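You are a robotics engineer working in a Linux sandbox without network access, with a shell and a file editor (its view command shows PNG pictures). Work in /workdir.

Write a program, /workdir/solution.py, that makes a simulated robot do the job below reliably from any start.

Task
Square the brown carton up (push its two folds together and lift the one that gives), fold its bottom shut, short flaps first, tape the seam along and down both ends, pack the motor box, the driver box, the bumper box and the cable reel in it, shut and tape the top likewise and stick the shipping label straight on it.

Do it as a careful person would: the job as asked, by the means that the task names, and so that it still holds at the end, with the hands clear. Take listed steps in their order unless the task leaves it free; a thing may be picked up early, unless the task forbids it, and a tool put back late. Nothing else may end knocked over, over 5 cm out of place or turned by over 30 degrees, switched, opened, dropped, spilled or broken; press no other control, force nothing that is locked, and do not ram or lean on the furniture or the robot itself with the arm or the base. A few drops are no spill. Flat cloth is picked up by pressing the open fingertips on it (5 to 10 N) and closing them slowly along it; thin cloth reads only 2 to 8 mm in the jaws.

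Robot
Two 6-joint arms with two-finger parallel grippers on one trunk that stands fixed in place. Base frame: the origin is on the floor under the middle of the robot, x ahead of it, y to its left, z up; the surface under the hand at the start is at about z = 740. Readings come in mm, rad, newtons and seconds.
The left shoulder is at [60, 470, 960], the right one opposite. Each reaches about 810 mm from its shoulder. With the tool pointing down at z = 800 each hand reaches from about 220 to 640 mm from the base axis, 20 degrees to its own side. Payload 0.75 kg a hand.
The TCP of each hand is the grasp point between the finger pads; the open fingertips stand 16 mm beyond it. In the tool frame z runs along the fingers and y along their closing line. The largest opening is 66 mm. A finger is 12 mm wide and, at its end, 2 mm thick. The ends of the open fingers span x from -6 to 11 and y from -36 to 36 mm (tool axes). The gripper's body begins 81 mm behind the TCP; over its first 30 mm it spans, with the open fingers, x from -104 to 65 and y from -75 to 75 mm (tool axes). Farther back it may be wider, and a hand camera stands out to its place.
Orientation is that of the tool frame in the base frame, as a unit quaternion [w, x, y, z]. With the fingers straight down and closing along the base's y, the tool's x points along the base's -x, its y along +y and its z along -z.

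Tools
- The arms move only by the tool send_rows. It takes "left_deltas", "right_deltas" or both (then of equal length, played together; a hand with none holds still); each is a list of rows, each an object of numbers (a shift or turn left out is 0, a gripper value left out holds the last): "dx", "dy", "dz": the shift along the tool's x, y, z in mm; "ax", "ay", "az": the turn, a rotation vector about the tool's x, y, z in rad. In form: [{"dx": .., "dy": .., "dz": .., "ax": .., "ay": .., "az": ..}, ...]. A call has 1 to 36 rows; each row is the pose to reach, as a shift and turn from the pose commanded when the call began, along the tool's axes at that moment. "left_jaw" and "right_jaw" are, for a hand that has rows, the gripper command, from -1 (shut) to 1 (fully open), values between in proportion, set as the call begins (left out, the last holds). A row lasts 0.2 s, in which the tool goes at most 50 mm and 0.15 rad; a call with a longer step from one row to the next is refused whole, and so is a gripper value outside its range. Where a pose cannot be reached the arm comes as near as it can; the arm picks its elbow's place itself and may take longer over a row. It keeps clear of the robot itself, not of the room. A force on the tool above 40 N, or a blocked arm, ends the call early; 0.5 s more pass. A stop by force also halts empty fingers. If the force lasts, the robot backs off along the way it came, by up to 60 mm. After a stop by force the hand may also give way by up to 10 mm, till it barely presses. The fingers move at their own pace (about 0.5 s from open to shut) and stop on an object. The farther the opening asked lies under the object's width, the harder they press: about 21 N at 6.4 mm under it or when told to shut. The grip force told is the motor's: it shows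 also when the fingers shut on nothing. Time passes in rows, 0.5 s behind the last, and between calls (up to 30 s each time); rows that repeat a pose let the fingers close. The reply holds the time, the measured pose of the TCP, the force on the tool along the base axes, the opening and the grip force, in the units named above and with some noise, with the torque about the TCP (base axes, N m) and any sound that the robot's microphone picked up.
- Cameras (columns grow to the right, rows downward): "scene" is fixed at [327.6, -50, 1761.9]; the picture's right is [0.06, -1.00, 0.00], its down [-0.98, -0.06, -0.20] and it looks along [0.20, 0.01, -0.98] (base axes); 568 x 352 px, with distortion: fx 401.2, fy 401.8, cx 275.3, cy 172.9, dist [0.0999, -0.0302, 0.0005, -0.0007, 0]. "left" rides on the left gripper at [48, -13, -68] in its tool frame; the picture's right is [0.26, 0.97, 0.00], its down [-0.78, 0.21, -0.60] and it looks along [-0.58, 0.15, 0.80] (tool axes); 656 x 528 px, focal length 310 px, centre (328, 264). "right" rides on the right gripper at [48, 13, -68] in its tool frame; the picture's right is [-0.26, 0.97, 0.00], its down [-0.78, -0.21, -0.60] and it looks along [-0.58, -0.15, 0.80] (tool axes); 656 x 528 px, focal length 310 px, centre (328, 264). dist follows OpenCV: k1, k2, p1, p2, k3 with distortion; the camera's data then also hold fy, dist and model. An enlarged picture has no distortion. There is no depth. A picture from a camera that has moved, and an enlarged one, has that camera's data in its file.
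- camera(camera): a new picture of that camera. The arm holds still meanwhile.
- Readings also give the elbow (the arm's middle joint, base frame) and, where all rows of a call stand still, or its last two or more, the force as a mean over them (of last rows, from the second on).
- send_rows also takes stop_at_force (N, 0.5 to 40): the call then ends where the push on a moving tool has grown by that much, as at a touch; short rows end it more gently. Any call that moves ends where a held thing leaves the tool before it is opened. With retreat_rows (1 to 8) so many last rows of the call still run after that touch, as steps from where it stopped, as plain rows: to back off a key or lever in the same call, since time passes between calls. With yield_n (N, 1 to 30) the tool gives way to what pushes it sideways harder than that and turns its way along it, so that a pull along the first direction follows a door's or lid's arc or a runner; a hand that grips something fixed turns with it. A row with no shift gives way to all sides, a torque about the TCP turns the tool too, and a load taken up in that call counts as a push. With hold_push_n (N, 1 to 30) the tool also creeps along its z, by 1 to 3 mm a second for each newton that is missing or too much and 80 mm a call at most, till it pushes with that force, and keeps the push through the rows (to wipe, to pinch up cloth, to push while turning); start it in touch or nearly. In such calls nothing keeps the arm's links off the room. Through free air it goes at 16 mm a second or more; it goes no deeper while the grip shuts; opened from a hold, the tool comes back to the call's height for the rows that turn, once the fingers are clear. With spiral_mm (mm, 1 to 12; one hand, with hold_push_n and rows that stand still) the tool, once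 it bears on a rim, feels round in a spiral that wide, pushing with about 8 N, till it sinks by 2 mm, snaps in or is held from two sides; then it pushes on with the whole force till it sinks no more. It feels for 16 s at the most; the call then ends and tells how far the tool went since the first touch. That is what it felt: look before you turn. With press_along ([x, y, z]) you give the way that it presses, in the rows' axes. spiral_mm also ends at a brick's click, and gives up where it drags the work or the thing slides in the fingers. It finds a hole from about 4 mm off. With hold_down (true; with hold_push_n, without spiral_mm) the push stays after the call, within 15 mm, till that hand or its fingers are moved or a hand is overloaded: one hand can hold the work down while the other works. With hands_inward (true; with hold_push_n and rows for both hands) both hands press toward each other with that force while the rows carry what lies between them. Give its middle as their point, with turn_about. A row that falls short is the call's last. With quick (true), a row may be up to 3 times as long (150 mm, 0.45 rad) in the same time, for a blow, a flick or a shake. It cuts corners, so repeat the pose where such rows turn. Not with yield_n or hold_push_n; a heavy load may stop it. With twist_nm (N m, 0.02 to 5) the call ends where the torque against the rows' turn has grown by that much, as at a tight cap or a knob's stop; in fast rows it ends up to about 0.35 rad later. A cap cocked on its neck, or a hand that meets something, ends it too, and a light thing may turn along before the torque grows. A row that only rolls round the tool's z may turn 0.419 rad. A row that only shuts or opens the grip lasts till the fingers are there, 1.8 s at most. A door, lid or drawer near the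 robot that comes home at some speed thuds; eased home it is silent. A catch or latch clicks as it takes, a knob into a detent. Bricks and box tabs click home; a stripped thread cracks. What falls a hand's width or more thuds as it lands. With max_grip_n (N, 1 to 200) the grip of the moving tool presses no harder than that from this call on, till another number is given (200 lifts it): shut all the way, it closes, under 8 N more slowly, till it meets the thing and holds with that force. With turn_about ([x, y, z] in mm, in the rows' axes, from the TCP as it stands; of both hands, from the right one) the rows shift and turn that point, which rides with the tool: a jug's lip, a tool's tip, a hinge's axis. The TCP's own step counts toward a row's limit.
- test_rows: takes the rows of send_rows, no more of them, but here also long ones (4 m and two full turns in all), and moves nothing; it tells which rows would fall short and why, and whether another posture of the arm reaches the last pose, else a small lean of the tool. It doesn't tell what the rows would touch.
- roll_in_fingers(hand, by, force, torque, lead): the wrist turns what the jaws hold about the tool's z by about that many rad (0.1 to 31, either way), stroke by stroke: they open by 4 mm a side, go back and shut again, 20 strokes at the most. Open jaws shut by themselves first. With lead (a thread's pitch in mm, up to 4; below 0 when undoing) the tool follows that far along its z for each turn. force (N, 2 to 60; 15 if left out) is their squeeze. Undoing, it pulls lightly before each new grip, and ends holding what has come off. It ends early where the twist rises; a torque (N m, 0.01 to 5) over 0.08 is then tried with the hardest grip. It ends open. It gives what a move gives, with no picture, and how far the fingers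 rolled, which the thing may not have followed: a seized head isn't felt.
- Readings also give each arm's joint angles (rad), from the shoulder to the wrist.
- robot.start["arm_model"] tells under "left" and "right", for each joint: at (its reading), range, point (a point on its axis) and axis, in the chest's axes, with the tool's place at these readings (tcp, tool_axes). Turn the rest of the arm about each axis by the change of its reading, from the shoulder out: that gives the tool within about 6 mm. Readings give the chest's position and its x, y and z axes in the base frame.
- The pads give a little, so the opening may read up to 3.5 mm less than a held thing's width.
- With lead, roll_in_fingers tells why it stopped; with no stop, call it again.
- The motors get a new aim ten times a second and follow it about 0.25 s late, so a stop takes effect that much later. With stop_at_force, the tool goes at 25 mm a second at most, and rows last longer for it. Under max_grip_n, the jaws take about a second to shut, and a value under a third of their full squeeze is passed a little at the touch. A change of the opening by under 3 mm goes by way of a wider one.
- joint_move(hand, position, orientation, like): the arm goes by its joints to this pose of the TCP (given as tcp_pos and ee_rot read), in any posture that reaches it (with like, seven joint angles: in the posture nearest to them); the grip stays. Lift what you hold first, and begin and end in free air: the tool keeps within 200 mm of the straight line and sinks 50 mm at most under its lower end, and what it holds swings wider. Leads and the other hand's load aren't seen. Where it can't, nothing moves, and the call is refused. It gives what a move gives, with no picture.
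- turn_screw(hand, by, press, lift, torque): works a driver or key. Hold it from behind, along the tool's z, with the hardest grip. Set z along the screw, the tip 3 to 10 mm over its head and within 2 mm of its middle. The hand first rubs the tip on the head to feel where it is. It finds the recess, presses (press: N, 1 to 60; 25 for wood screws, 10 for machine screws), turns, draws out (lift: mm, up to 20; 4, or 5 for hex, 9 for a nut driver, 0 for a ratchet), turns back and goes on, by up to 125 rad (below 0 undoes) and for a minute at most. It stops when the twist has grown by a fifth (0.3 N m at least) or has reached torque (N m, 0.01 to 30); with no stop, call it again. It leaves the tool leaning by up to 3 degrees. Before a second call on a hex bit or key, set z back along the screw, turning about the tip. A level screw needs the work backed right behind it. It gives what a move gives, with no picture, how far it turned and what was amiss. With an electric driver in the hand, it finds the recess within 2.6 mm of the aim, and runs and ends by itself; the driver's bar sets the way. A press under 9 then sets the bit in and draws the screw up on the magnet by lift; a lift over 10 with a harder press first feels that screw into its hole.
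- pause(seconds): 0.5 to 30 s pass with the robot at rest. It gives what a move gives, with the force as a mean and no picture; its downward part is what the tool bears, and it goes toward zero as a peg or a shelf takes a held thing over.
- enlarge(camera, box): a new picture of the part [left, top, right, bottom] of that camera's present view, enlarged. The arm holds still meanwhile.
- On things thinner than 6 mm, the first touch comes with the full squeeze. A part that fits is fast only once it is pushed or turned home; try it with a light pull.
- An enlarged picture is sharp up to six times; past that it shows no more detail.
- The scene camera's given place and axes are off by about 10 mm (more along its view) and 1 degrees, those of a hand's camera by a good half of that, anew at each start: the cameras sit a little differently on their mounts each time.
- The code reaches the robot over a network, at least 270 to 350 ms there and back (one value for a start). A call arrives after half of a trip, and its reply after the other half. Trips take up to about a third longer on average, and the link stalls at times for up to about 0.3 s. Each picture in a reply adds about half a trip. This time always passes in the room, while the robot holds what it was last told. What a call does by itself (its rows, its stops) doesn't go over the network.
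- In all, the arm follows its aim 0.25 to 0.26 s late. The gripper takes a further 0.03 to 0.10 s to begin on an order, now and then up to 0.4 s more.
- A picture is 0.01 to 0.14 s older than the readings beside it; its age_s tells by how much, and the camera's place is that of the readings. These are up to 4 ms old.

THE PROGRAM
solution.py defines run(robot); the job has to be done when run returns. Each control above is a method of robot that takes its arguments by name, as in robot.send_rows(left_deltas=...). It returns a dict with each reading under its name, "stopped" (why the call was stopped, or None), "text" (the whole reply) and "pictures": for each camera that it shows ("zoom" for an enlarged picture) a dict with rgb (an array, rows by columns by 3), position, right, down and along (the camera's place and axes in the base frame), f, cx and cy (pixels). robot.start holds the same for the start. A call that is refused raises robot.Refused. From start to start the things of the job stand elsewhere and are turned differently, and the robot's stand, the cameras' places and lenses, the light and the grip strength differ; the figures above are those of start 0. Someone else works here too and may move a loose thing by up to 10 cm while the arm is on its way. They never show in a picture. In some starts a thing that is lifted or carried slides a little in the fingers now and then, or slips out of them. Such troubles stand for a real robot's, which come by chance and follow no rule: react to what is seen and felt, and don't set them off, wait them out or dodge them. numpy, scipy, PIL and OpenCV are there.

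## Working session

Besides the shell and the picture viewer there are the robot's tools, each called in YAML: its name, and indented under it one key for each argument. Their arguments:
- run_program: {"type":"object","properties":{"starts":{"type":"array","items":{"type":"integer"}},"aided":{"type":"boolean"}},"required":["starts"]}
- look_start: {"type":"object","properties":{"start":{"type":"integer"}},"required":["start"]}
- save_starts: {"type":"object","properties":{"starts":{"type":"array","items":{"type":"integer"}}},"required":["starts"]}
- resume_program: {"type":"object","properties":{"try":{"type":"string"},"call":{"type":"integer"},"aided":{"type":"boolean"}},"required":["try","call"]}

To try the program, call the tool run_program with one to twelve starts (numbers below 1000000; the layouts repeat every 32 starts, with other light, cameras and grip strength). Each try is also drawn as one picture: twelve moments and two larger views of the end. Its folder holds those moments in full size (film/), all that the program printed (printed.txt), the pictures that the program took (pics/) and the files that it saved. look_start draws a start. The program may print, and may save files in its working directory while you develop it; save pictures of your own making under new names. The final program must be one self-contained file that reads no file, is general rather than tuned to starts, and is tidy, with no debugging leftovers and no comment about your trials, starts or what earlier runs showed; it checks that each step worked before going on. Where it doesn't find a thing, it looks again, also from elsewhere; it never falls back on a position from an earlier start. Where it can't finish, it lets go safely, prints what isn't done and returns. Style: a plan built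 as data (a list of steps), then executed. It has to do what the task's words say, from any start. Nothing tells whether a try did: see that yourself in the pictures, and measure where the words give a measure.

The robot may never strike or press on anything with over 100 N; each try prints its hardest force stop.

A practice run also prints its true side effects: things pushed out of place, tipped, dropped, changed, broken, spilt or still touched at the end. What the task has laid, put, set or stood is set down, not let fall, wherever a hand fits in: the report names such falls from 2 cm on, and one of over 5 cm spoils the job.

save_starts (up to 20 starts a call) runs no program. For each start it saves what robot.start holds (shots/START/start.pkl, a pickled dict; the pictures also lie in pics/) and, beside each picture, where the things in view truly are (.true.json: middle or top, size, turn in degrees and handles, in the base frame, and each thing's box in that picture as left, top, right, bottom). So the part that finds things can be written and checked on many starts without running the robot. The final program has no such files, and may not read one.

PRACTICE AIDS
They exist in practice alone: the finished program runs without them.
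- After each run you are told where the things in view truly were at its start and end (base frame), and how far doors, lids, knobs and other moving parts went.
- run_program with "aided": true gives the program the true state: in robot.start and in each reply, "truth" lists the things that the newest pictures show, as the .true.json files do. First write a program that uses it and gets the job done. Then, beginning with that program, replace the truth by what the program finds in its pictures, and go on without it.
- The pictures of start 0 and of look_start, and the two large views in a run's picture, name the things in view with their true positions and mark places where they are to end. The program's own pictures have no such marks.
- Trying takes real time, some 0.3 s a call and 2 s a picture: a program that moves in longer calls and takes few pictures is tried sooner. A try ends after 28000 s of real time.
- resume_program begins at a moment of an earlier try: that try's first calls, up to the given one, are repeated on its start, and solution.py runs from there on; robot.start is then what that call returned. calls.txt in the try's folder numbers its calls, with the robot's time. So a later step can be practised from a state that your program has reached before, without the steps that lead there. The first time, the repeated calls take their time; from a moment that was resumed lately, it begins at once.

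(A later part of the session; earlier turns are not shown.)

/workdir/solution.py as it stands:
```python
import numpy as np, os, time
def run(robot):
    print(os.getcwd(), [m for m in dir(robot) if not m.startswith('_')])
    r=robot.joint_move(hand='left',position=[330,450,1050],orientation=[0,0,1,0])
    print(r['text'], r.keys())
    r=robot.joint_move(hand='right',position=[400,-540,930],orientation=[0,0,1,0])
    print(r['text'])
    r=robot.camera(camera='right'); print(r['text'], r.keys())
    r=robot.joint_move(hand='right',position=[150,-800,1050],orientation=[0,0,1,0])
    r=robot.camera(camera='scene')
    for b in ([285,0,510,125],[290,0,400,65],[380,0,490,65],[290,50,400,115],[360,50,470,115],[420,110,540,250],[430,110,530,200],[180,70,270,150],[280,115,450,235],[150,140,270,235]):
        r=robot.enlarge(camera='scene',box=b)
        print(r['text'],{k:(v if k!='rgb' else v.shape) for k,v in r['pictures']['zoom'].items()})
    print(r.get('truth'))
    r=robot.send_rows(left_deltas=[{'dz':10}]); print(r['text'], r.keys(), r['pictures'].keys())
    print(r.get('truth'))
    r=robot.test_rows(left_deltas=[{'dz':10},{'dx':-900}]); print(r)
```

run_program:
  starts: [0]
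  aided: true

```text
start 0: the program ran to its end; ended at 13 s after 17 calls; force stops 0; side effects: none; picture: runs/003_start0/film.png
truly, at the start (base frame, mm): motor box middle [410.0, 20.0, 759.0], turned -157.0 degrees; brown carton inside top [489.0, -190.0, 818.0], turned -88.0 degrees; driver box middle [425.0, 108.0, 751.0], turned 159.0 degrees; bumper box middle [428.0, 198.0, 756.0], turned 180.0 degrees; cable reel middle [541.0, 239.0, 757.0], turned 179.0 degrees; shipping label middle [655.0, 112.0, 815.0], turned -118.0 degrees; brown carton left bottom flap middle [447.0, -156.0, 748.0], turned to 0.0 degrees (shut 90.0, open 0.0); brown carton front bottom flap middle [445.0, -191.0, 742.0], turned to 0.0 degrees (shut 90.0, open 0.0); brown carton left wall middle [530.0, -154.0, 748.0], turned to 2.0 degrees (shut 90.0, open 0.0); brown carton back bottom flap middle [449.0, -341.0, 751.0], turned to 0.0 degrees (shut 90.0, open 0.0); brown carton back wall middle [535.0, -339.0, 751.0], turned to 178.0 degrees (shut 90.0, open 0.0); brown carton left top flap middle [612.0, -151.0, 748.0], turned to 0.0 degrees (shut 90.0, open 0.0); brown carton front top flap middle [617.0, -186.0, 742.0], turned to 0.0 degrees (shut 90.0, open 0.0); brown carton back top flap middle [622.0, -336.0, 751.0], turned to 0.0 degrees (shut 90.0, open 0.0); label feeder middle [678.0, 100.0, 777.0], turned -118.0 degrees; red tape gun middle [527.0, -537.0, 769.0], turned -3.0 degrees
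truly, at the end (base frame, mm): motor box middle [410.0, 20.0, 759.0], turned -157.0 degrees; brown carton inside top [489.0, -190.0, 818.0], turned -88.0 degrees; driver box middle [425.0, 108.0, 751.0], turned 159.0 degrees; bumper box middle [428.0, 198.0, 756.0], turned 180.0 degrees; cable reel middle [541.0, 239.0, 757.0], turned 179.0 degrees; shipping label middle [655.0, 112.0, 815.0], turned -118.0 degrees
truly, parts that move: brown carton left bottom flap turns from 90 (shut) to 0 (open) degrees: 0 at the start, 0 to 0 on the way, 0 at the end; brown carton front bottom flap turns from 90 (shut) to 0 (open) degrees: 0 at the start, 0 to 0 on the way, 0 at the end; brown carton left wall turns from 90 (shut) to 0 (open) degrees: 2 at the start, 2 to 2 on the way, 2 at the end; brown carton back bottom flap turns from 90 (shut) to 0 (open) degrees: 0 at the start, 0 to 0 on the way, 0 at the end; brown carton back wall turns from 90 (shut) to 0 (open) degrees: 178 at the start, 178 to 178 on the way, 178 at the end; brown carton left top flap turns from 90 (shut) to 0 (open) degrees: 0 at the start, 0 to 0 on the way, 0 at the end; brown carton front top flap turns from 90 (shut) to 0 (open) degrees: 0 at the start, 0 to 0 on the way, 0 at the end; brown carton back top flap turns from 90 (shut) to 0 (open) degrees: 0 at the start, 0 to 0 on the way, 0 at the end
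hest position: [-0.1, 0.0, 960.2]
chest axes: [[1.0, 0.0, 0.0], [0.0, 1.0, 0.0], [0.0, 0.0, 1.0]] dict_keys(['stopped', 'text', 'time', 'left_tcp_pos', 'left_ee_rot', 'left_ft_force', 'left_ft_torque', 'left_width', 'left_gripper_force', 'left_joint angles', 'left_elbow', 'right_tcp_pos', 'right_ee_rot', 'right_ft_force', 'right_ft_torque', 'right_width', 'right_gripper_force', 'right_joint angles', 'right_elbow', "left joints allow a turn about the tool's z of", 'chest position', 'chest axes', 'truth', 'pictures']) dict_keys([])
[{'name': 'motor box', 'centre': [410.0, 20.0, 759.0], 'size': [52.0, 48.0, 38.0], 'yaw': -157.0, 'tilt': 0, 'foot_top_z': [740.0, 778.0]}, {'name': 'brown carton inside', 'top': [489.0, -190.0, 818.0], 'size': [208.0, 138.0], 'yaw': -88.0}, {'name': 'driver box', 'centre': [425.0, 108.0, 751.0], 'size': [72.0, 48.0, 22.0], 'yaw': 159.0, 'tilt': 0, 'foot_top_z': [740.0, 762.0]}, {'name': 'bumper box', 'centre': [428.0, 198.0, 756.0], 'size': [66.0, 46.0, 32.0], 'yaw': 180.0, 'tilt': 0, 'foot_top_z': [740.0, 772.0]}, {'name': 'cable reel', 'centre': [541.0, 239.0, 757.0], 'size': [54.0, 54.0, 34.0], 'yaw': 179.0, 'tilt': 0, 'foot_top_z': [740.0, 774.0]}, {'name': 'shipping label', 'centre': [655.0, 112.0, 815.0], 'size': [76.0, 114.0, 0.0], 'yaw': -118.0, 'tilt': 0, 'foot_top_z': [814.0, 816.0]}]
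{'stopped': None, 'text': 'left hand would fall short: row 2 (row 2: the arm is stretched; short by 629.0 mm and 0.0 rad; no clear posture reaches the last pose from here)', 'left hand would fall short': 'row 2 (row 2: the arm is stretched; short by 629.0 mm and 0.0 rad; no clear posture reaches the last pose from here)', 'truth': [{'name': 'motor box', 'centre': [410.0, 20.0, 759.0], 'size': [52.0, 48.0, 38.0], 'yaw': -157.0, 'tilt': 0, 'foot_top_z': [740.0, 778.0]}, {'name': 'brown carton inside', 'top': [489.0, -190.0, 818.0], 'size': [208.0, 138.0], 'yaw': -88.0}, {'name': 'driver box', 'centre': [425.0, 108.0, 751.0], 'size': [72.0, 48.0, 22.0], 'yaw': 159.0, 'tilt': 0, 'foot_top_z': [740.0, 762.0]}, {'name': 'bumper box', 'centre': [428.0, 198.0, 756.0], 'size': [66.0, 46.0, 32.0], 'yaw': 180.0, 'tilt': 0, 'foot_top_z': [740.0, 772.0]}, {'name': 'cable reel', 'centre': [541.0, 239.0, 757.0], 'size': [54.0, 54.0, 34.0], 'yaw': 179.0, 'tilt': 0, 'foot_top_z': [740.0, 774.0]}, {'name': 'shipping label', 'centre': [655.0, 112.0, 815.0], 'size': [76.0, 114.0, 0.0], 'yaw': -118.0, 'tilt': 0, 'foot_top_z': [814.0, 816.0]}], 'pictures': {}}
```

```bash
cd /workdir; ls -R runs/003_start0; head -c 5000 runs/003_start0/printed.txt; cat runs/003_start0/calls.txt; grep -n "joints allow" runs/003_start0/printed.txt | cut -c1-200
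```

```text
runs/003_start0:
calls.txt
film
film.png
pics
printed.txt
solution.py

runs/003_start0/film:
00_0s.png
01_0s.png
02_7s.png
03_7s.png
04_7s.png
05_7s.png
06_7s.png
07_13s.png
08_13s.png
09_13s.png
10_13s.png
11_13s.png

runs/003_start0/pics:
000_left.json
000_left.png
000_right.json
000_right.png
000_scene.json
000_scene.png
003_right.json
003_right.png
006_scene.json
006_scene.png
007_zoom.json
007_zoom.png
008_zoom.json
008_zoom.png
009_zoom.json
009_zoom.png
010_zoom.json
010_zoom.png
011_zoom.json
011_zoom.png
012_zoom.json
012_zoom.png
013_zoom.json
013_zoom.png
014_zoom.json
014_zoom.png
015_zoom.json
015_zoom.png
016_zoom.json
016_zoom.png
/workdir/runs/003_start0 ['Refused', 'start']
time: 1.8
left_tcp_pos: [331.8, 448.6, 1045.2]
left_ee_rot: [-0.01, -0.002, 1.0, 0.001]
left_ft_force: [4.4, -0.6, 2.3]
left_ft_torque: [-0.01, -0.06, 0.07]
left_width: 65.9
left_gripper_force: 0.1
left_joint angles: [0.08, -0.271, 0.0, 1.909, 0.0, 1.524, 0.082]
left_elbow: [36.9, 472.0, 1264.9]
right_tcp_pos: [372.4, -187.3, 975.7]
right_ee_rot: [-0.008, -0.002, 1.0, -0.005]
right_ft_force: [2.3, 1.0, 0.1]
right_ft_torque: [-0.03, 0.02, -0.01]
right_width: 65.9
right_gripper_force: 0.1
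right_joint angles: [0.735, 0.248, 0.0, 1.527, 0.003, 1.386, 0.73]
right_elbow: [158.0, -382.0, 1236.1]
chest position: [-0.1, 0.0, 960.2]
chest axes: [[1.0, 0.0001, 0.0], [-0.0001, 1.0, 0.0], [0.0, 0.0, 1.0]] dict_keys(['stopped', 'text', 'time', 'left_tcp_pos', 'left_ee_rot', 'left_ft_force', 'left_ft_torque', 'left_width', 'left_gripper_force', 'left_joint angles', 'left_elbow', 'right_tcp_pos', 'right_ee_rot', 'right_ft_force', 'right_ft_torque', 'right_width', 'right_gripper_force', 'right_joint angles', 'right_elbow', 'chest position', 'chest axes', 'truth', 'pictures'])
time: 3.8
left_tcp_pos: [331.1, 449.0, 1045.0]
left_ee_rot: [-0.01, -0.001, 1.0, 0.001]
left_ft_force: [4.8, -1.0, 2.7]
left_ft_torque: [0.0, -0.05, 0.03]
left_width: 65.9
left_gripper_force: 0.1
left_joint angles: [0.077, -0.272, 0.0, 1.911, 0.0, 1.524, 0.079]
left_elbow: [36.9, 472.0, 1264.9]
right_tcp_pos: [399.1, -538.6, 921.6]
right_ee_rot: [-0.013, 0.002, 1.0, 0.003]
right_ft_force: [5.7, -1.8, 0.3]
right_ft_torque: [0.0, 0.07, -0.04]
right_width: 65.9
right_gripper_force: 0.2
right_joint angles: [-0.199, 0.079, 0.0, 1.953, 0.0, 1.14, -0.195]
right_elbow: [141.0, -486.2, 1254.0]
chest position: [-0.1, 0.0, 960.2]
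chest axes: [[1.0, -0.0001, 0.0], [0.0001, 1.0, 0.0], [0.0, 0.0, 1.0]]
taken dict_keys(['stopped', 'text', 'taken', 'truth', 'pictures'])
2.60 times; it has an f, cx and cy of its own {'position': array([ 327.6,  -50. , 1761.9]), 'right': array([ 0.0589, -0.9983,  0.    ]), 'down': array([-0.9771, -0.0577, -0.2048]), 'along': array([ 0.2044,  0.0121, -0.9788]), 'f': 1042.7, 'cx': -25.1, 'cy': 456.7, 'age_s': 0.07, 'rgb': (351, 568, 3)}
5.24 times; it has an f, cx and cy of its own {'position': array([ 327.6,  -50. , 1761.9]), 'right': array([ 0.0589, -0.9983,  0.    ]), 'down': array([-0.9771, -0.0577, -0.2048]), 'along': array([ 0.2044,  0.0121, -0.9788]), 'f': 2102.6, 'cx': -76.2, 'cy': 898.8, 'age_s': 0.042, 'rgb': (351, 568, 3)}
5.35 times; it has an f, cx and cy of its own {'position': array([ 327.6,  -50. , 1761.9]), 'right': array([ 0.0589, -0.9983,  0.    ]), 'down': array([-0.9771, -0.0577, -0.2048]), 'along': array([ 0.2044,  0.0121, -0.9788]), 'f': 2147.4, 'cx': -549.1, 'cy': 908.2, 'age_s': 0.083, 'rgb': (351, 568, 3)}
5.22 times; it has an f, cx and cy of its own {'position': array([ 327.6,  -50. , 1761.9]), 'right': array([ 0.0589, -0.9983,  0.    ]), 'down': array([-0.9771, -0.0577, -0.2048]), 'along': array([ 0.2044,  0.0121, -0.9788]), 'f': 2093.3, 'cx': -76.3, 'cy': 642.2, 'age_s': 0.059, 'rgb': (351, 568, 3)}
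5.31 times; it has an f, cx and cy of its own {'position': array([ 327.6,  -50. , 1761.9]), 'right': array([ 0.0589, -0.9983,  0.    ]), 'down': array([-0.9771, -0.0577, -0.2048]), 'along': array([ 0.2044,  0.0121, -0.9788]), 'f': 2131.2, 'cx': -444.6, 'cy': 648.0, 'age_s': 0.04, 'rgb': (351, 568, 3)}
2.55 times; it has an f, cx and cy of its own {'position': array([ 327.6,  -50. , 1761.9]), 'right': array([ 0.0589, -0.9983,  0.    ]), 'down': array([-0.9771, -0.0577, -0.2048]), 'along': array([ 0.2044,  0.0121, -0.9788]), 'f': 1022.3, 'cx': -164.1, 'cy': 157.9, 'age_s': 0.089, 'rgb': (351, 568, 3)}
3.97 times; it has an f, cx and cy of its own {'position': array([ 327.6,  -50. , 1761.9]), 'right': array([ 0.0589, -0.9983,  0.    ]), 'down': array([-0.9771, -0.0577, -0.2048]), 'along': array([ 0.2044,  0.0121, -0.9788]), 'f': 1590.8, 'cx': -507.6, 'cy': 245.3, 'age_s': 0.051, 'rgb': (351, 568, 3)}
4.42 times; it has an f, cx and cy of its own {'position': array([ 327.6,  -50. , 1761.9]), 'right': array([ 0.0589, -0.9983,  0.    ]), 'down': array([-0.9771, -0.0577, -0.2048]), 'along': array([ 0.2044,  0.0121, -0.9788]), 'f': 1773.5, 'cx': 504.9, 'cy': 451.5, 'age_s': 0.063, 'rgb': (351, 568, 3)}
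2.94 times; it has an f, cx and cy of its own {'position': array([ 327.6,  -50. , 1761.9]), 'right': array([ 0.0589, -0.9983,  0.    ]), 'down': array([-0.9771, -0.0577, -0.2048]), 'along': array([ 0.2044,  0.0121, -0.9788]), 'f': 1178.3, 'cx': 24.6, 'cy': 169.3, 'age_s': 0.035, 'rgb': (351, 568, 3)}
3.71 times; it has an f, cx and cy of its own {'position': array([ 327.6,  -50. , 1761.9]), 'right': array([ 0.0589, -0.9983,  0.    ]), 'down': array([-0.9771, -0.0577, -0.2048]), 'along': array([ 0.2044,  0.0121, -0.9788]), 'f': 1487.7, 'cx': 523.6, 'cy': 121.7, 'age_s': 0.084, 'rgb': (351, 568, 3)}
[{'name': 'motor box', 'centre': [410.0, 20.0, 759.0], 'size': [52.0, 48.0, 38.0],1 1.8 s joint_move
2 3.8 s joint_move
3 4.2 s camera
4 6.5 s joint_move
5 6.9 s camera
6 7.4 s enlarge
7 7.8 s enlarge
8 8.3 s enlarge
9 8.8 s enlarge
10 9.3 s enlarge
11 9.7 s enlarge
12 10.2 s enlarge
13 10.6 s enlarge
14 11.1 s enlarge
15 11.5 s enlarge
16 12.7 s send_rows
17 13.0 s test_rows
69:left joints allow a turn about the tool's z of: [3.142, -2.967]
71:chest axes: [[1.0, 0.0, 0.0], [0.0, 1.0, 0.0], [0.0, 0.0, 1.0]] dict_keys(['stopped', 'text', 'time', 'left_tcp_pos', 'left_ee_rot', 'left_ft_force', 'left_ft_torque', 'left_width', 'left_gripper_f
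```

View /workdir/runs/003_start0/film.png

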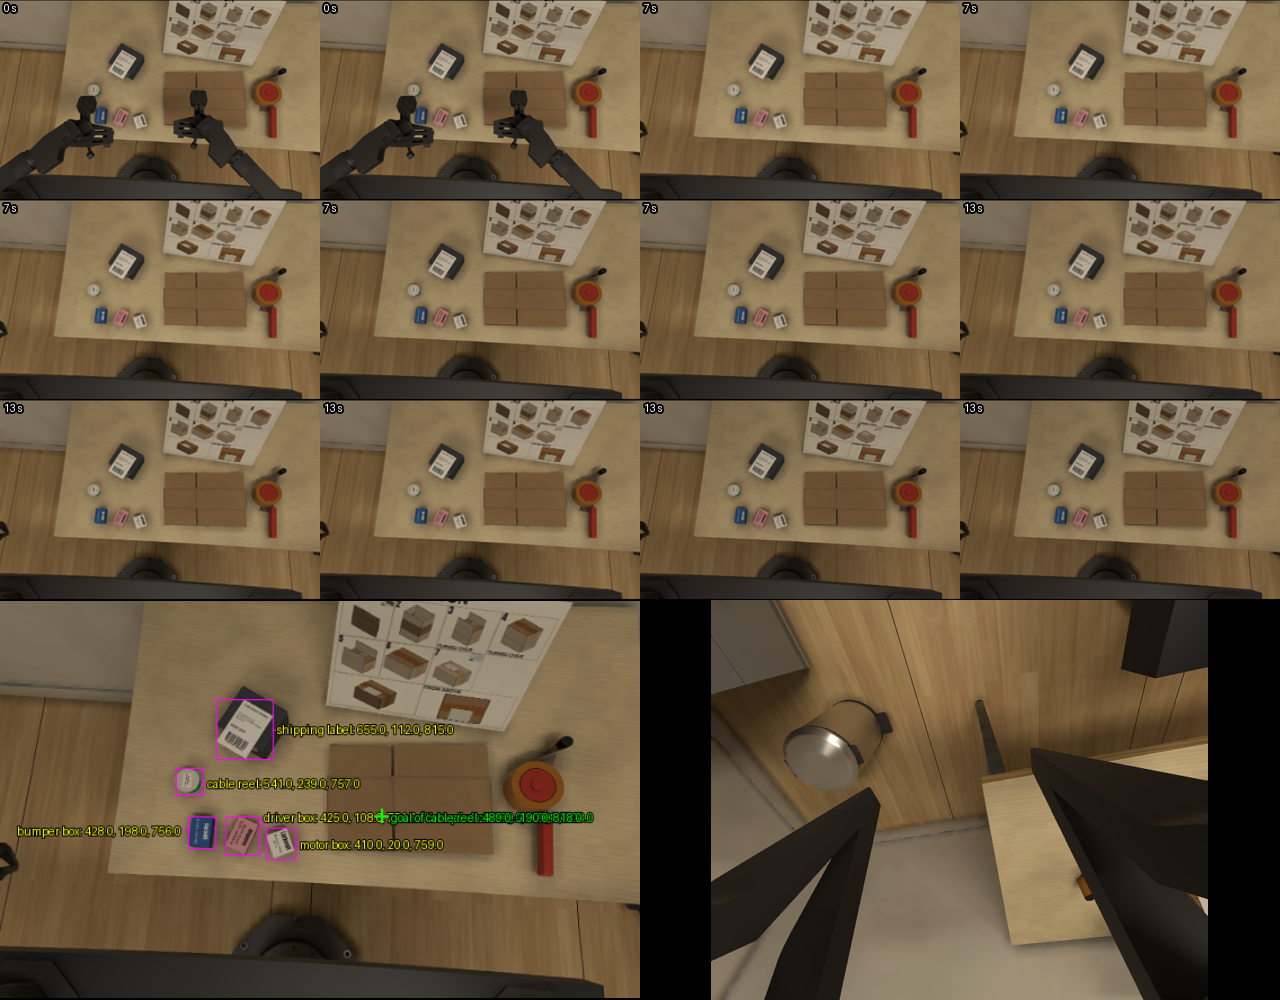

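```bash
cd /workdir && mkdir -p tools && cat > tools/mont.py <<'EOF'
#!/usr/bin/env python3
import sys,os
from PIL import Image, ImageDraw
# mont.py out cols width files...
out,cols,w=sys.argv[1],int(sys.argv[2]),int(sys.argv[3]); fs=sys.argv[4:]
ims=[]
for f in fs:
    im=Image.open(f).convert('RGB'); im=im.resize((w,int(im.height*w/im.width)),Image.LANCZOS)
    ImageDraw.Draw(im).text((3,3),f.replace('runs/','').replace('pics/','')[-34:],fill=(255,255,0)); ims.append(im)
rows=[ims[i:i+cols] for i in range(0,len(ims),cols)]
H=sum(max(i.height for i in r) for r in rows)
W=Image.new('RGB',(w*cols,H)); y=0
for r in rows:
    for k,i in enumerate(r): W.paste(i,(k*w,y))
    y+=max(i.height for i in r)
W.save(out)
EOF
chmod +x tools/mont.py; P=runs/003_start0/pics; tools/mont.py v/a.png 3 568 $P/00[89]_zoom.png $P/01[0134]_zoom.png $P/01[56]_zoom.png $P/003_right.png
```

```text
(no output)
```

View /workdir/v/a.png

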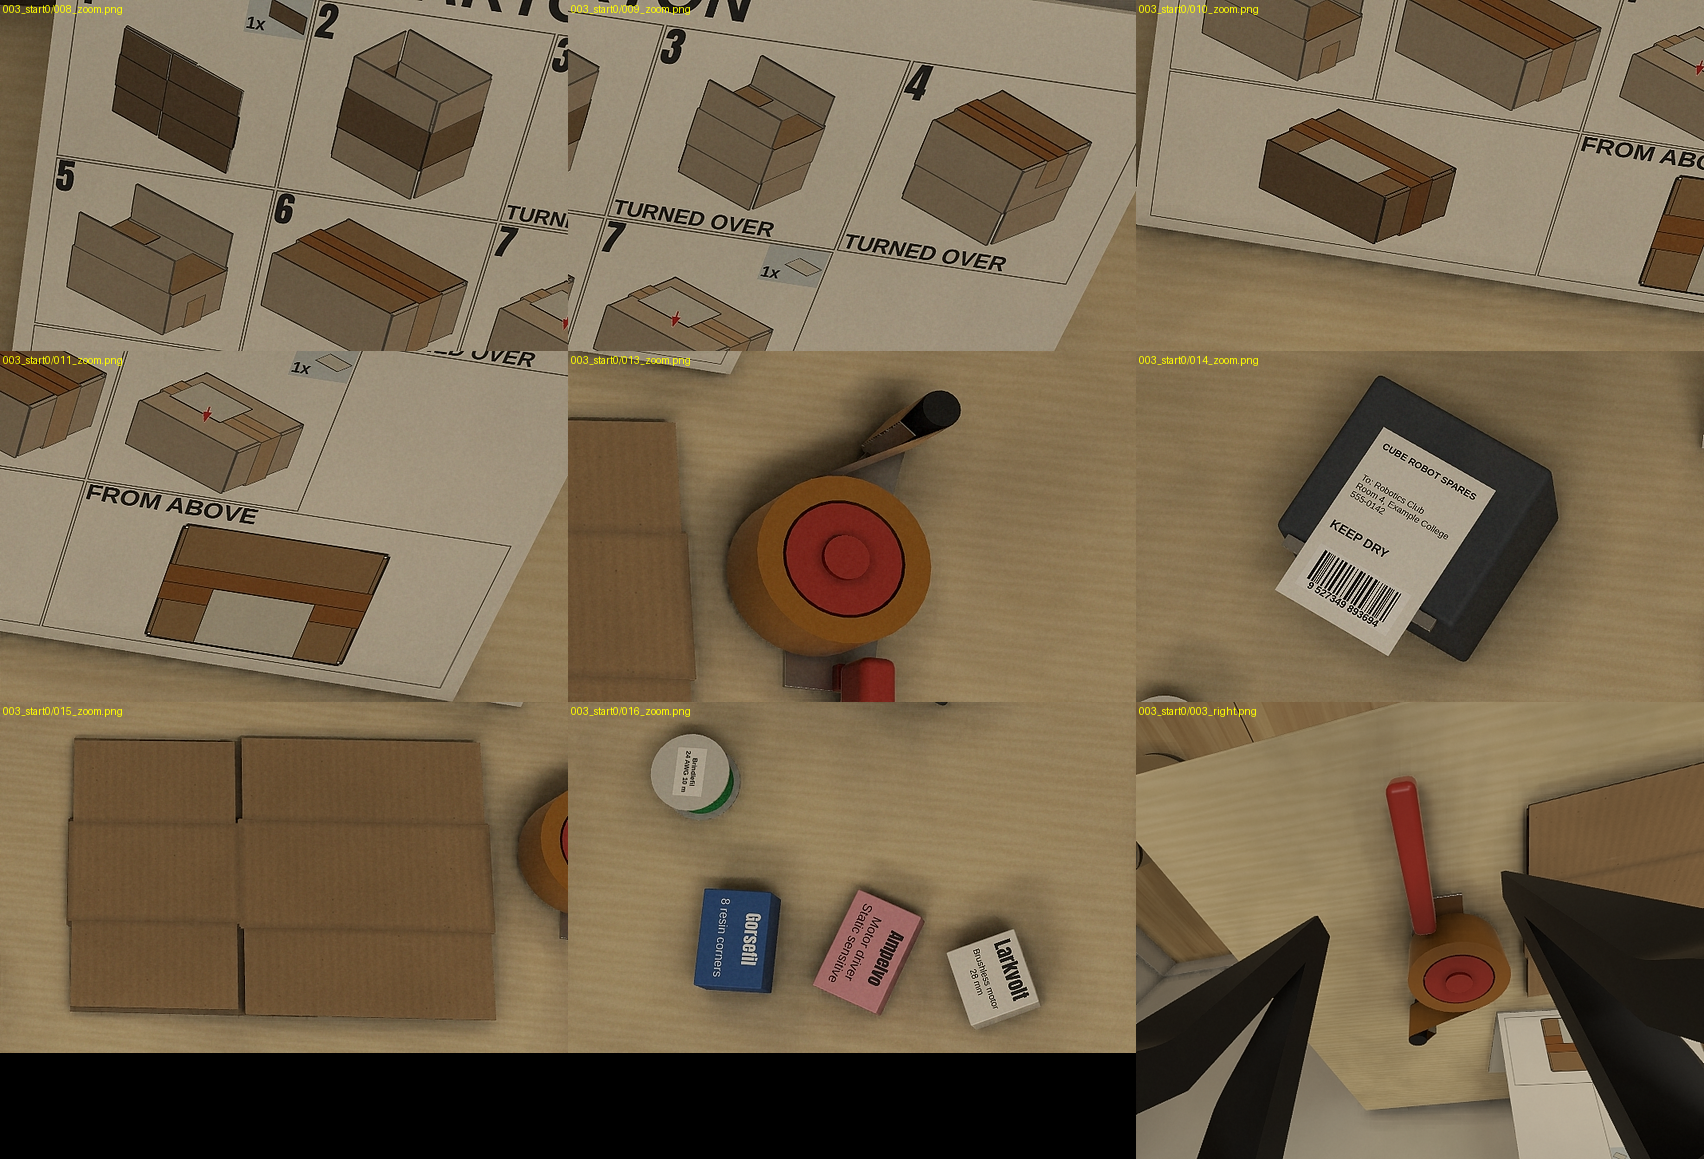

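```bash
cd /workdir && mkdir -p dev && cat > dev/lib.py <<'EOF'
import numpy as np, time, pickle, os, json
from scipy.spatial.transform import Rotation as Rot, Slerp
np.set_printoptions(precision=1, suppress=True, linewidth=200)
A=lambda *a: np.array(a,float)
rad=np.radians; deg=np.degrees
def unit(v): v=np.asarray(v,float); return v/np.linalg.norm(v)
def q2R(q): return Rot.from_quat([q[1],q[2],q[3],q[0]]).as_matrix()
def R2q(R): q=Rot.from_matrix(R).as_quat(); return [float(q[3]),float(q[0]),float(q[1]),float(q[2])]
def rot(ax,d): return Rot.from_rotvec(unit(ax)*rad(d)).as_matrix()
X,Y,Z=np.eye(3)
def Rz(d): return rot(Z,d)
def frame(z,y=None,x=None):
    z=unit(z)
    if y is not None:
        y=unit(np.asarray(y,float)-z*np.dot(y,z)); x=np.cross(y,z)
    else:
        x=unit(np.asarray(x,float)-z*np.dot(x,z)); y=np.cross(z,x)
    return np.column_stack([x,y,z])
DOWN=frame(-Z,y=Y)
def T(p,R=np.eye(3)):
    M=np.eye(4); M[:3,:3]=R; M[:3,3]=p; return M
inv=np.linalg.inv
def ap(M,p): return np.asarray(p,float)@M[:3,:3].T+M[:3,3]
SH={'left':A(60,470,960),'right':A(60,-470,960)}
L1,L2,L3=305.9,300.0,199.8
LIM=np.array([[-3.054,3.054],[-1.815,1.222],[0.035,3.107],[-3.054,3.054],[-1.833,2.199],[-3.054,3.054]])
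OFF=np.arctan2(60,300)
def ry(a): c,s=np.cos(a),np.sin(a); return np.array([[c,0,s],[0,1,0],[-s,0,c]])
def rx(a): c,s=np.cos(a),np.sin(a); return np.array([[1,0,0],[0,c,-s],[0,s,c]])
def rz(a): c,s=np.cos(a),np.sin(a); return np.array([[c,-s,0],[s,c,0],[0,0,1]])
E=np.array([[0,0,1.],[0,1,0],[-1,0,0]])
def fk(h,q,full=False):
    if len(q)==7: q=[q[0],q[1],*q[3:]]
    s=-1 if h=='left' else 1
    R=rz(s*q[0]); el=SH[h]+R@ry(q[1]+OFF)@A(0,0,L1)
    R3=R@ry(q[1]+q[2]-np.pi/2); w=el+R3@A(L2,0,0)
    R6=R3@rx(s*q[3])@ry(q[4])@rx(s*q[5])
    M=T(w+R6@A(L3,0,0),R6@E)
    return (M,el,w) if full else M
def ik(h,M,flip=False):
    s=-1 if h=='left' else 1
    w=M[:3,3]-M[:3,2]*L3-SH[h]
    a=np.arctan2(w[1],w[0]); r=np.hypot(w[0],w[1]); d=np.hypot(r,w[2])
    if d>=L1+L2 or d<20: return None
    be=np.arccos((L1*L1+d*d-L2*L2)/(2*L1*d)); ga=np.pi-np.arccos((L1*L1+L2*L2-d*d)/(2*L1*L2))
    q1=np.arctan2(r,w[2])-be-OFF; q2=ga+OFF
    R=(rz(a)@ry(q1+q2-np.pi/2)).T@M[:3,:3]@E.T
    q4=np.arccos(np.clip(R[0,0],-1,1)); q3=np.arctan2(R[1,0],-R[2,0]); q5=np.arctan2(R[0,1],R[0,2])
    if flip: q4=-q4; q3=(q3+2*np.pi)%(2*np.pi)-np.pi; q5=(q5+2*np.pi)%(2*np.pi)-np.pi
    return A(s*a,q1,q2,s*q3,q4,s*q5)
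def q7(q): return [float(v) for v in (q[0],q[1],0,*q[2:])]
def interp(M0,M1,t):
    r=Rot.from_matrix(M0[:3,:3].T@M1[:3,:3]).as_rotvec()
    return T(M0[:3,3]*(1-t)+M1[:3,3]*t,M0[:3,:3]@Rot.from_rotvec(r*t).as_matrix())
def dist(M0,M1): return np.linalg.norm(M0[:3,3]-M1[:3,3]),Rot.from_matrix(M0[:3,:3].T@M1[:3,:3]).magnitude()
HANDS=('left','right')
class Bot:
    def __init__(s,robot,prev=None):
        s.r=robot; s.n=0; s.last=robot.start; s.truth={}; s.t0=time.time(); s.log={}
        s.mem={}
        if prev:
            d=pickle.load(open(f'/workdir/runs/{prev[0]}/state.pkl','rb'))
            s.n=prev[1]; s.cmd,s.mem,s.last,s.truth=pickle.loads(d[prev[1]]); s.log={k:v for k,v in d.items() if k<=prev[1]}
        else:
            s.cmd={h:s.meas(h) for h in HANDS}
        s.see(robot.start)
    def see(s,r):
        for t in r.get('truth') or []: s.truth[t['name']]=t
    def call(s,name,**k):
        r=getattr(s.r,name)(**k); s.n+=1
        if 'left_tcp_pos' in r: s.last=r
        s.see(r); s.save()
        return r
    def save(s):
        s.log[s.n]=pickle.dumps((s.cmd,s.mem,{k:v for k,v in s.last.items() if k not in('pictures','truth','text')},s.truth))
        pickle.dump(s.log,open('state.pkl','wb'))
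    def meas(s,h): return T(s.last[h+'_tcp_pos'],q2R(s.last[h+'_ee_rot']))
    def q(s,h): q=s.last[h+'_joint angles']; return A(q[0],q[1],*q[3:])
    def F(s,h): return np.array(s.last[h+'_ft_force'])
    def show(s,tag='',hands=HANDS):
        o=f"[{s.n} t={s.last['time']:.0f} w={time.time()-s.t0:.0f}] {tag}"
        for h in hands:
            m=s.meas(h); e=deg(Rot.from_matrix(m[:3,:3]@s.cmd[h][:3,:3].T).as_rotvec())
            o+=f" |{h[0]} p{m[:3,3]} e{m[:3,3]-s.cmd[h][:3,3]} r{e} F{s.F(h)} w{s.last[h+'_width']}"
        ex={k:v for k,v in s.last.items() if not k.startswith(('left_','right_','chest','left j','right j')) and k not in('text','time','truth','pictures','arm_model') and v}
        print(o,ex if ex else '')
    def jm(s,h,M,flip=False,tag=''):
        q=ik(h,M,flip)
        r=s.call('joint_move',hand=h,position=[float(v) for v in M[:3,3]],orientation=R2q(M[:3,:3]),**({'like':q7(q)} if q is not None else {}))
        s.cmd[h]=M.copy(); s.save(); s.show('jm '+tag,[h]); return r
    def go(s,left=None,right=None,v=150,w=35,hold=0,tag='',quiet=False,**k):
        P={h:(p if isinstance(p,list) else [p]) for h,p in (('left',left),('right',right)) if p is not None}
        n=max(len(p) for p in P.values())
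        for h in P: P[h]=[s.cmd[h]]+P[h]+[P[h][-1]]*(n-len(P[h]))
        rows={h:[] for h in P}
        for i in range(n):
            m=1
            for h in P:
                d,a=dist(P[h][i],P[h][i+1]); m=max(m,int(np.ceil(max(d/min(v*.2,49),a/min(rad(w)*.2,.147))-1e-6)))
            for h in P: rows[h]+=[interp(P[h][i],P[h][i+1],(j+1)/m) for j in range(m)]
        for h in P: rows[h]+=[rows[h][-1]]*hold
        N=len(rows[h])
        for i in range(0,N,36):
            kw=dict(k)
            for h in P:
                I=inv(s.cmd[h]); L=[]
                for M in rows[h][i:i+36]:
                    D=I@M; L.append(dict(zip(('dx','dy','dz','ax','ay','az'),map(float,[*D[:3,3],*Rot.from_matrix(D[:3,:3]).as_rotvec()]))))
                kw[h+'_deltas']=L
            r=s.call('send_rows',**kw)
            for h in P: s.cmd[h]=rows[h][i:i+36][-1].copy()
            if r['stopped']:
                s.show('STOP '+tag,list(P))
                for h in P: s.cmd[h]=s.meas(h)
                s.save(); return r
            s.save()
        if not quiet: s.show(tag,list(P))
        return r
    def jaw(s,h,val,hold=2,**k): return s.go(**{h:s.cmd[h],h+'_jaw':val},hold=hold,tag='jaw',**k)
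    def cam(s,c): return s.call('camera',camera=c)['pictures'][c]
    def zoom(s,c,box): return s.call('enlarge',camera=c,box=[int(v) for v in box])['pictures']['zoom']
    def look(s,p,size=400):
        c=s.mem.get('scene') or {k:v for k,v in s.cam('scene').items() if k!='rgb'}
        s.mem['scene']=c
        u=proj(c,p); d=np.dot(np.asarray(p)-c['position'],c['along']); hh=size/2*c['f']/d; ww=hh*568/352
        u[0]=np.clip(u[0],min(ww,284),max(568-ww,284)); u[1]=np.clip(u[1],min(hh,176),max(352-hh,176))
        return s.zoom('scene',[max(0,u[0]-ww),max(0,u[1]-hh),min(568,u[0]+ww),min(352,u[1]+hh)])
    def hlook(s,h,p,size=200):
        c=handcam(h,s.meas(h)); u=proj(c,p); d=np.dot(np.asarray(p)-c['position'],c['along']); hh=size/2*c['f']/d; ww=hh*656/528
        return s.zoom(h,[max(0,u[0]-ww),max(0,u[1]-hh),min(656,u[0]+ww),min(528,u[1]+hh)])
    def carton(s):
        print('   '+' '.join(f"{n[13:].replace(' flap','').replace('bottom','B').replace('top','T')}:{t.get('now','')}@{[int(x) for x in t.get('centre',t.get('top'))]}".replace(', ',',') for n,t in sorted(s.truth.items()) if n.startswith('brown')))
def camT(h):
    s=-1 if h=='left' else 1
    al=unit([-.58,-.15*s,.80]); ri=unit([-.26*s,.97,0]); ri=unit(ri-al*ri.dot(al))
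    return T([48,13*s,-68],np.column_stack([ri,np.cross(al,ri),al]))
def handcam(h,M):
    C=M@camT(h); return dict(position=C[:3,3],right=C[:3,0],down=C[:3,1],along=C[:3,2],f=309.8,cx=328,cy=264)
def proj(c,p):
    d=np.asarray(p,float)-c['position']; z=d@c['along']; x=d@c['right']/z; y=d@c['down']/z
    if c.get('dist') is not None:
        k1,k2,p1,p2,k3=c['dist']; r=x*x+y*y; g=1+k1*r+k2*r*r+k3*r**3
        x,y=x*g+2*p1*x*y+p2*(r+2*x*x),y*g+p1*(r+2*y*y)+2*p2*x*y
    return np.stack([c['cx']+c['f']*x,c['cy']+c.get('fy',c['f'])*y],-1)
def ray(c,u):
    u=np.asarray(u,float)
    x=(u[...,0]-c['cx'])/c['f']; y=(u[...,1]-c['cy'])/c.get('fy',c['f'])
    if c.get('dist') is not None:
        k1,k2,p1,p2,k3=c['dist']; x0,y0=x,y
        for _ in range(8):
            r=x*x+y*y; g=1+k1*r+k2*r*r+k3*r**3
            x,y=(x0-2*p1*x*y-p2*(r+2*x*x))/g,(y0-p1*(r+2*y*y)-2*p2*x*y)/g
    return x[...,None]*np.array(c['right'])+y[...,None]*np.array(c['down'])+np.array(c['along'])
def onz(c,u,z):
    d=ray(c,u); p=np.array(c['position']); return p+d*((z-p[2])/d[...,2])[...,None]
def aim(h,eye,target,x=None):
    """tool pose whose camera sits at eye, with target seen in the free upper part of the picture"""
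    eye=np.asarray(eye,float); C=camT(h); v=unit(C[:3,2]-0.35*C[:3,1])
    d=unit(np.asarray(target)-eye)
    R=frame(d,x=(-Z if x is None else x))@frame(v,x=X).T
    return T(eye-R@C[:3,3],R)
EOF
cat > /tmp/t.py <<'EOF'
import sys; sys.path.insert(0,'/workdir/dev')
from lib import *
np.set_printoptions(precision=3)
for i in (0,1,2):
    s=pickle.load(open(f'/workdir/shots/{i}/start.pkl','rb'))
    for h in HANDS:
        m=s['arm_model'][h]
        M=fk(h,m['at']); print(M[:3,3]-A(0,0,960)-m['tcp'], np.abs(M[:3,:3].T-m['tool_axes']).max(), ik(h,M), m['at'])
for eye,tg,x in [([560,-540,900],[650,-560,770],-X),([560,-680,860],[650,-560,770],None),([560,-440,860],[650,-560,770],None),([480,-700,850],[520,-540,770],None)]:
    M=aim('right',eye,tg,x); print(M[:3,3],M[:3,2],ik('right',M))
EOF
python3 /tmp/t.py
```

```text
[ 0.171 -0.268 -0.243] 0.000795343310562956 [0.894 0.238 1.427 0.001 1.501 0.89 ] [0.89431, 0.23789, 0.0, 1.42663, 0.00105, 1.50116, 0.89012]
[ 0.261  0.349 -0.257] 0.0008719933200863434 [0.735 0.248 1.526 0.001 1.388 0.73 ] [0.73478, 0.24819, 0.0, 1.52646, 0.00087, 1.38806, 0.72955]
[ 0.378 -0.147 -0.041] 0.0009285977499970809 [ 0.356 -0.013  1.526 -0.001  1.65   0.354] [0.35605, -0.01344, 0.0, 1.52594, -0.0007, 1.64951, 0.3536]
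[ 0.128  0.255 -0.336] 0.0007637200732009165 [0.983 0.65  0.818 0.001 1.697 0.973] [0.98314, 0.65048, 0.0, 0.81838, 0.00122, 1.69716, 0.97267]
[ 0.268  0.195 -0.175] 0.0009089068488465461 [-0.561  0.043  1.711 -0.001  1.415 -0.559] [-0.56147, 0.04276, 0.0, 1.7113, -0.0014, 1.41511, -0.55885]
[ 0.275  0.182 -0.118] 0.0008777222192031219 [0.423 0.06  1.674 0.001 1.426 0.419] [0.42289, 0.06039, 0.0, 1.67429, 0.0014, 1.42576, 0.41905]
[ 626.363 -555.469  850.465] [ 0.298 -0.069 -0.952] [-0.14   0.678  1.287 -0.035  0.867 -0.157]
[ 615.236 -619.281  841.049] [ 0.339  0.58  -0.741] [-0.498  0.915  1.018  0.776  1.285 -1.714]
[ 602.824 -510.028  841.049] [ 0.462 -0.488 -0.741] [ 0.127  0.597  1.639 -1.014  0.693  1.768]
[ 507.674 -621.286  838.369] [ 0.103  0.727 -0.678] [-0.607  0.814  1.274  0.717  1.522 -2.181]
```

```bash
cd /workdir && cat > tools/mk.sh <<'EOF'
#!/bin/bash
# mk.sh : solution.py = dev lib + stdin
cat /workdir/dev/lib.py > /workdir/solution.py; cat >> /workdir/solution.py; python3 -m py_compile /workdir/solution.py
EOF
chmod +x tools/mk.sh; tools/mk.sh <<'EOF'
def run(robot):
    b=Bot(robot)
    b.jm('left',T([330,450,1050],DOWN))
    for eye,tg,x,sz in [([600,-550,990],[610,-550,770],-X,170),([480,-550,990],[470,-550,770],-X,200),([560,-380,900],[640,-555,770],None,110),([600,-720,880],[640,-560,770],None,130),([480,-760,860],[520,-540,770],None,330),([400,-380,880],[500,-540,770],None,200),([700,-470,950],[650,-560,770],-X,110)]:
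        M=aim('right',eye,tg,x)
        if ik('right',M) is None: print('no',eye); continue
        try:
            b.jm('right',T([450,-540,1000],DOWN))
            b.jm('right',M)
        except robot.Refused as e: print(e); continue
        b.hlook('right',tg,sz)
    b.jm('right',T([400,-80,1000],frame(Y,y=X)))
    b.look([400,-150,1000],250)
    b.jm('right',T([400,-80,1000],frame(Y,x=-X)))
    b.look([400,-150,1000],250)
    b.jm('right',T([400,-80,1000],frame(Y,y=-X)))
    b.jaw('right',-1)
    b.look([400,-150,1000],250)
    b.look([400,-100,1000],100)
    b.jm('left',aim('left',[480,330,860],[620,130,800]))
    b.hlook('left',[620,130,800],150)
EOF
```

```text
(no output)
```

run_program:
  starts: [0]

```text
start 0: the program ran to its end; ended at 38 s after 24 calls; force stops 0; side effects: none; picture: runs/004_start0/film.png
truly, at the start (base frame, mm): motor box middle [410.0, 20.0, 759.0], turned -157.0 degrees; brown carton inside top [489.0, -190.0, 818.0], turned -88.0 degrees; driver box middle [425.0, 108.0, 751.0], turned 159.0 degrees; bumper box middle [428.0, 198.0, 756.0], turned 180.0 degrees; cable reel middle [541.0, 239.0, 757.0], turned 179.0 degrees; shipping label middle [655.0, 112.0, 815.0], turned -118.0 degrees; brown carton left bottom flap middle [447.0, -156.0, 748.0], turned to 0.0 degrees (shut 90.0, open 0.0); brown carton front bottom flap middle [445.0, -191.0, 742.0], turned to 0.0 degrees (shut 90.0, open 0.0); brown carton left wall middle [530.0, -154.0, 748.0], turned to 2.0 degrees (shut 90.0, open 0.0); brown carton back bottom flap middle [449.0, -341.0, 751.0], turned to 0.0 degrees (shut 90.0, open 0.0); brown carton back wall middle [535.0, -339.0, 751.0], turned to 178.0 degrees (shut 90.0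, open 0.0); brown carton left top flap middle [612.0, -151.0, 748.0], turned to 0.0 degrees (shut 90.0, open 0.0); brown carton front top flap middle [617.0, -186.0, 742.0], turned to 0.0 degrees (shut 90.0, open 0.0); brown carton back top flap middle [622.0, -336.0, 751.0], turned to 0.0 degrees (shut 90.0, open 0.0); label feeder middle [678.0, 100.0, 777.0], turned -118.0 degrees; red tape gun middle [527.0, -537.0, 769.0], turned -3.0 degrees
truly, at the end (base frame, mm): motor box middle [410.0, 20.0, 759.0], turned -157.0 degrees; driver box middle [425.0, 108.0, 751.0], turned 159.0 degrees; bumper box middle [428.0, 198.0, 756.0], turned 180.0 degrees; cable reel middle [541.0, 239.0, 757.0], turned 179.0 degrees; shipping label middle [655.0, 112.0, 815.0], turned -118.0 degrees; label feeder middle [678.0, 100.0, 777.0], turned -118.0 degrees; brown carton left bottom flap middle [447.0, -156.0, 748.0], turned to 0.0 degrees (shut 90.0, open 0.0); brown carton front bottom flap middle [445.0, -191.0, 742.0], turned to 0.0 degrees (shut 90.0, open 0.0); brown carton left wall middle [530.0, -154.0, 748.0], turned to 2.0 degrees (shut 90.0, open 0.0); brown carton left top flap middle [612.0, -151.0, 748.0], turned to 0.0 degrees (shut 90.0, open 0.0); brown carton front top flap middle [617.0, -186.0, 742.0], turned to 0.0 degrees (shut 90.0, open 0.0); brown carton back bottom flap middle [449.0, -341.0, 751.0], turned to 0.0 degrees (shut 90.0, open 0.0); brown carton back wall middle [535.0, -339.0, 751.0], turned to 178.0 degrees (shut 90.0, open 0.0); brown carton back top flap middle [622.0, -336.0, 751.0], turned to 0.0 degrees (shut 90.0, open 0.0)
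truly, parts that move: brown carton left bottom flap turns from 90 (shut) to 0 (open) degrees: 0 at the start, 0 to 0 on the way, 0 at the end; brown carton front bottom flap turns from 90 (shut) to 0 (open) degrees: 0 at the start, 0 to 0 on the way, 0 at the end; brown carton left wall turns from 90 (shut) to 0 (open) degrees: 2 at the start, 2 to 2 on the way, 2 at the end; brown carton back bottom flap turns from 90 (shut) to 0 (open) degrees: 0 at the start, 0 to 0 on the way, 0 at the end; brown carton back wall turns from 90 (shut) to 0 (open) degrees: 178 at the start, 178 to 178 on the way, 178 at the end; brown carton left top flap turns from 90 (shut) to 0 (open) degrees: 0 at the start, 0 to 0 on the way, 0 at the end; brown carton front top flap turns from 90 (shut) to 0 (open) degrees: 0 at the start, 0 to 0 on the way, 0 at the end; brown carton back top flap turns from 90 (shut) to 0 (open) degrees: 0 at the start, 0 to 0 on the way, 0 at the end
[1 t=2 w=2] jm  |l p[ 331.8  448.6 1045.2] e[ 1.8 -1.4 -4.8] r[0.1 1.1 0.2] F[ 4.4 -0.6  2.3] w65.9 
no [600, -550, 990]
[2 t=4 w=4] jm  |r p[ 451.  -539.4  988.8] e[  1.    0.6 -11.2] r[ 0.2  1.4 -0.1] F[ 6.6 -2.   1.1] w65.9 
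[3 t=5 w=5] jm  |r p[ 498.6 -555.5  902.1] e[-3.5  2.3 -7. ] r[ 0.  1. -0.] F[-6.9  1.4 -0.7] w65.9 
[5 t=8 w=8] jm  |r p[ 450.  -541.7  988.9] e[  0.   -1.7 -11.1] r[0.3 1.9 0. ] F[ 6.3 -2.1  0. ] w65.9 
[6 t=10 w=10] jm  |r p[ 579.4 -459.1  866.7] e[ -7.   -2.6 -10. ] r[-0.3  1.7 -0.1] F[-4.8 -1.9  1.6] w65.9 
no [600, -720, 880]
[8 t=13 w=14] jm  |r p[ 450.9 -539.2  989. ] e[  0.9   0.8 -11. ] r[ 0.2  1.7 -0.1] F[ 6.  -0.3 -0.2] w65.9 
[9 t=15 w=17] jm  |r p[ 499.3 -676.2  845.7] e[-3.3  2.9 -8.4] r[ 0.2  1.6 -0.3] F[-7.3  6.6  0.5] w65.9 
[11 t=18 w=22] jm  |r p[ 450.  -541.3  988.5] e[  0.   -1.3 -11.5] r[0.6 1.8 0.2] F[ 5.9 -2.3  1. ] w65.9 
[12 t=21 w=26] jm  |r p[ 436.  -455.4  859.7] e[-0.9 -1.8 -2.4] r[-0.3  0.5 -0.2] F[ 0.3 -1.   2.3] w65.9 
no [700, -470, 950]
[14 t=26 w=32] jm  |r p[399.2 -83.5 990.5] e[-0.8 -3.5 -9.5] r[-1.2  1.3 -0.1] F[-4.1 -2.4  2.1] w65.9 
[17 t=29 w=37] jm  |r p[399.8 -82.5 990.2] e[-0.2 -2.5 -9.8] r[-1.   1.6 -0.3] F[-1.6 -1.7  0.4] w65.9 
[19 t=32 w=41] jm  |r p[399.6 -82.3 990.5] e[-0.4 -2.3 -9.5] r[-0.9  1.4 -0.2] F[-0.9 -1.   0.8] w65.9 
[20 t=34 w=43] jaw |r p[400.2 -82.4 991.3] e[ 0.2 -2.4 -8.7] r[-0.7  1.2 -0.3] F[ 0.3 -1.4  1.5] w0.0 
[23 t=37 w=48] jm  |l p[533.3 268.6 862. ] e[-1.   2.7 -4. ] r[0.2 0.5 0.2] F[ 1.1 -0.2  2.2] w65.9
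```

```bash
cd /workdir; P=runs/004_start0/pics; tools/mont.py v/a.png 3 640 $P/*_zoom.png
```

```text
(no output)
```

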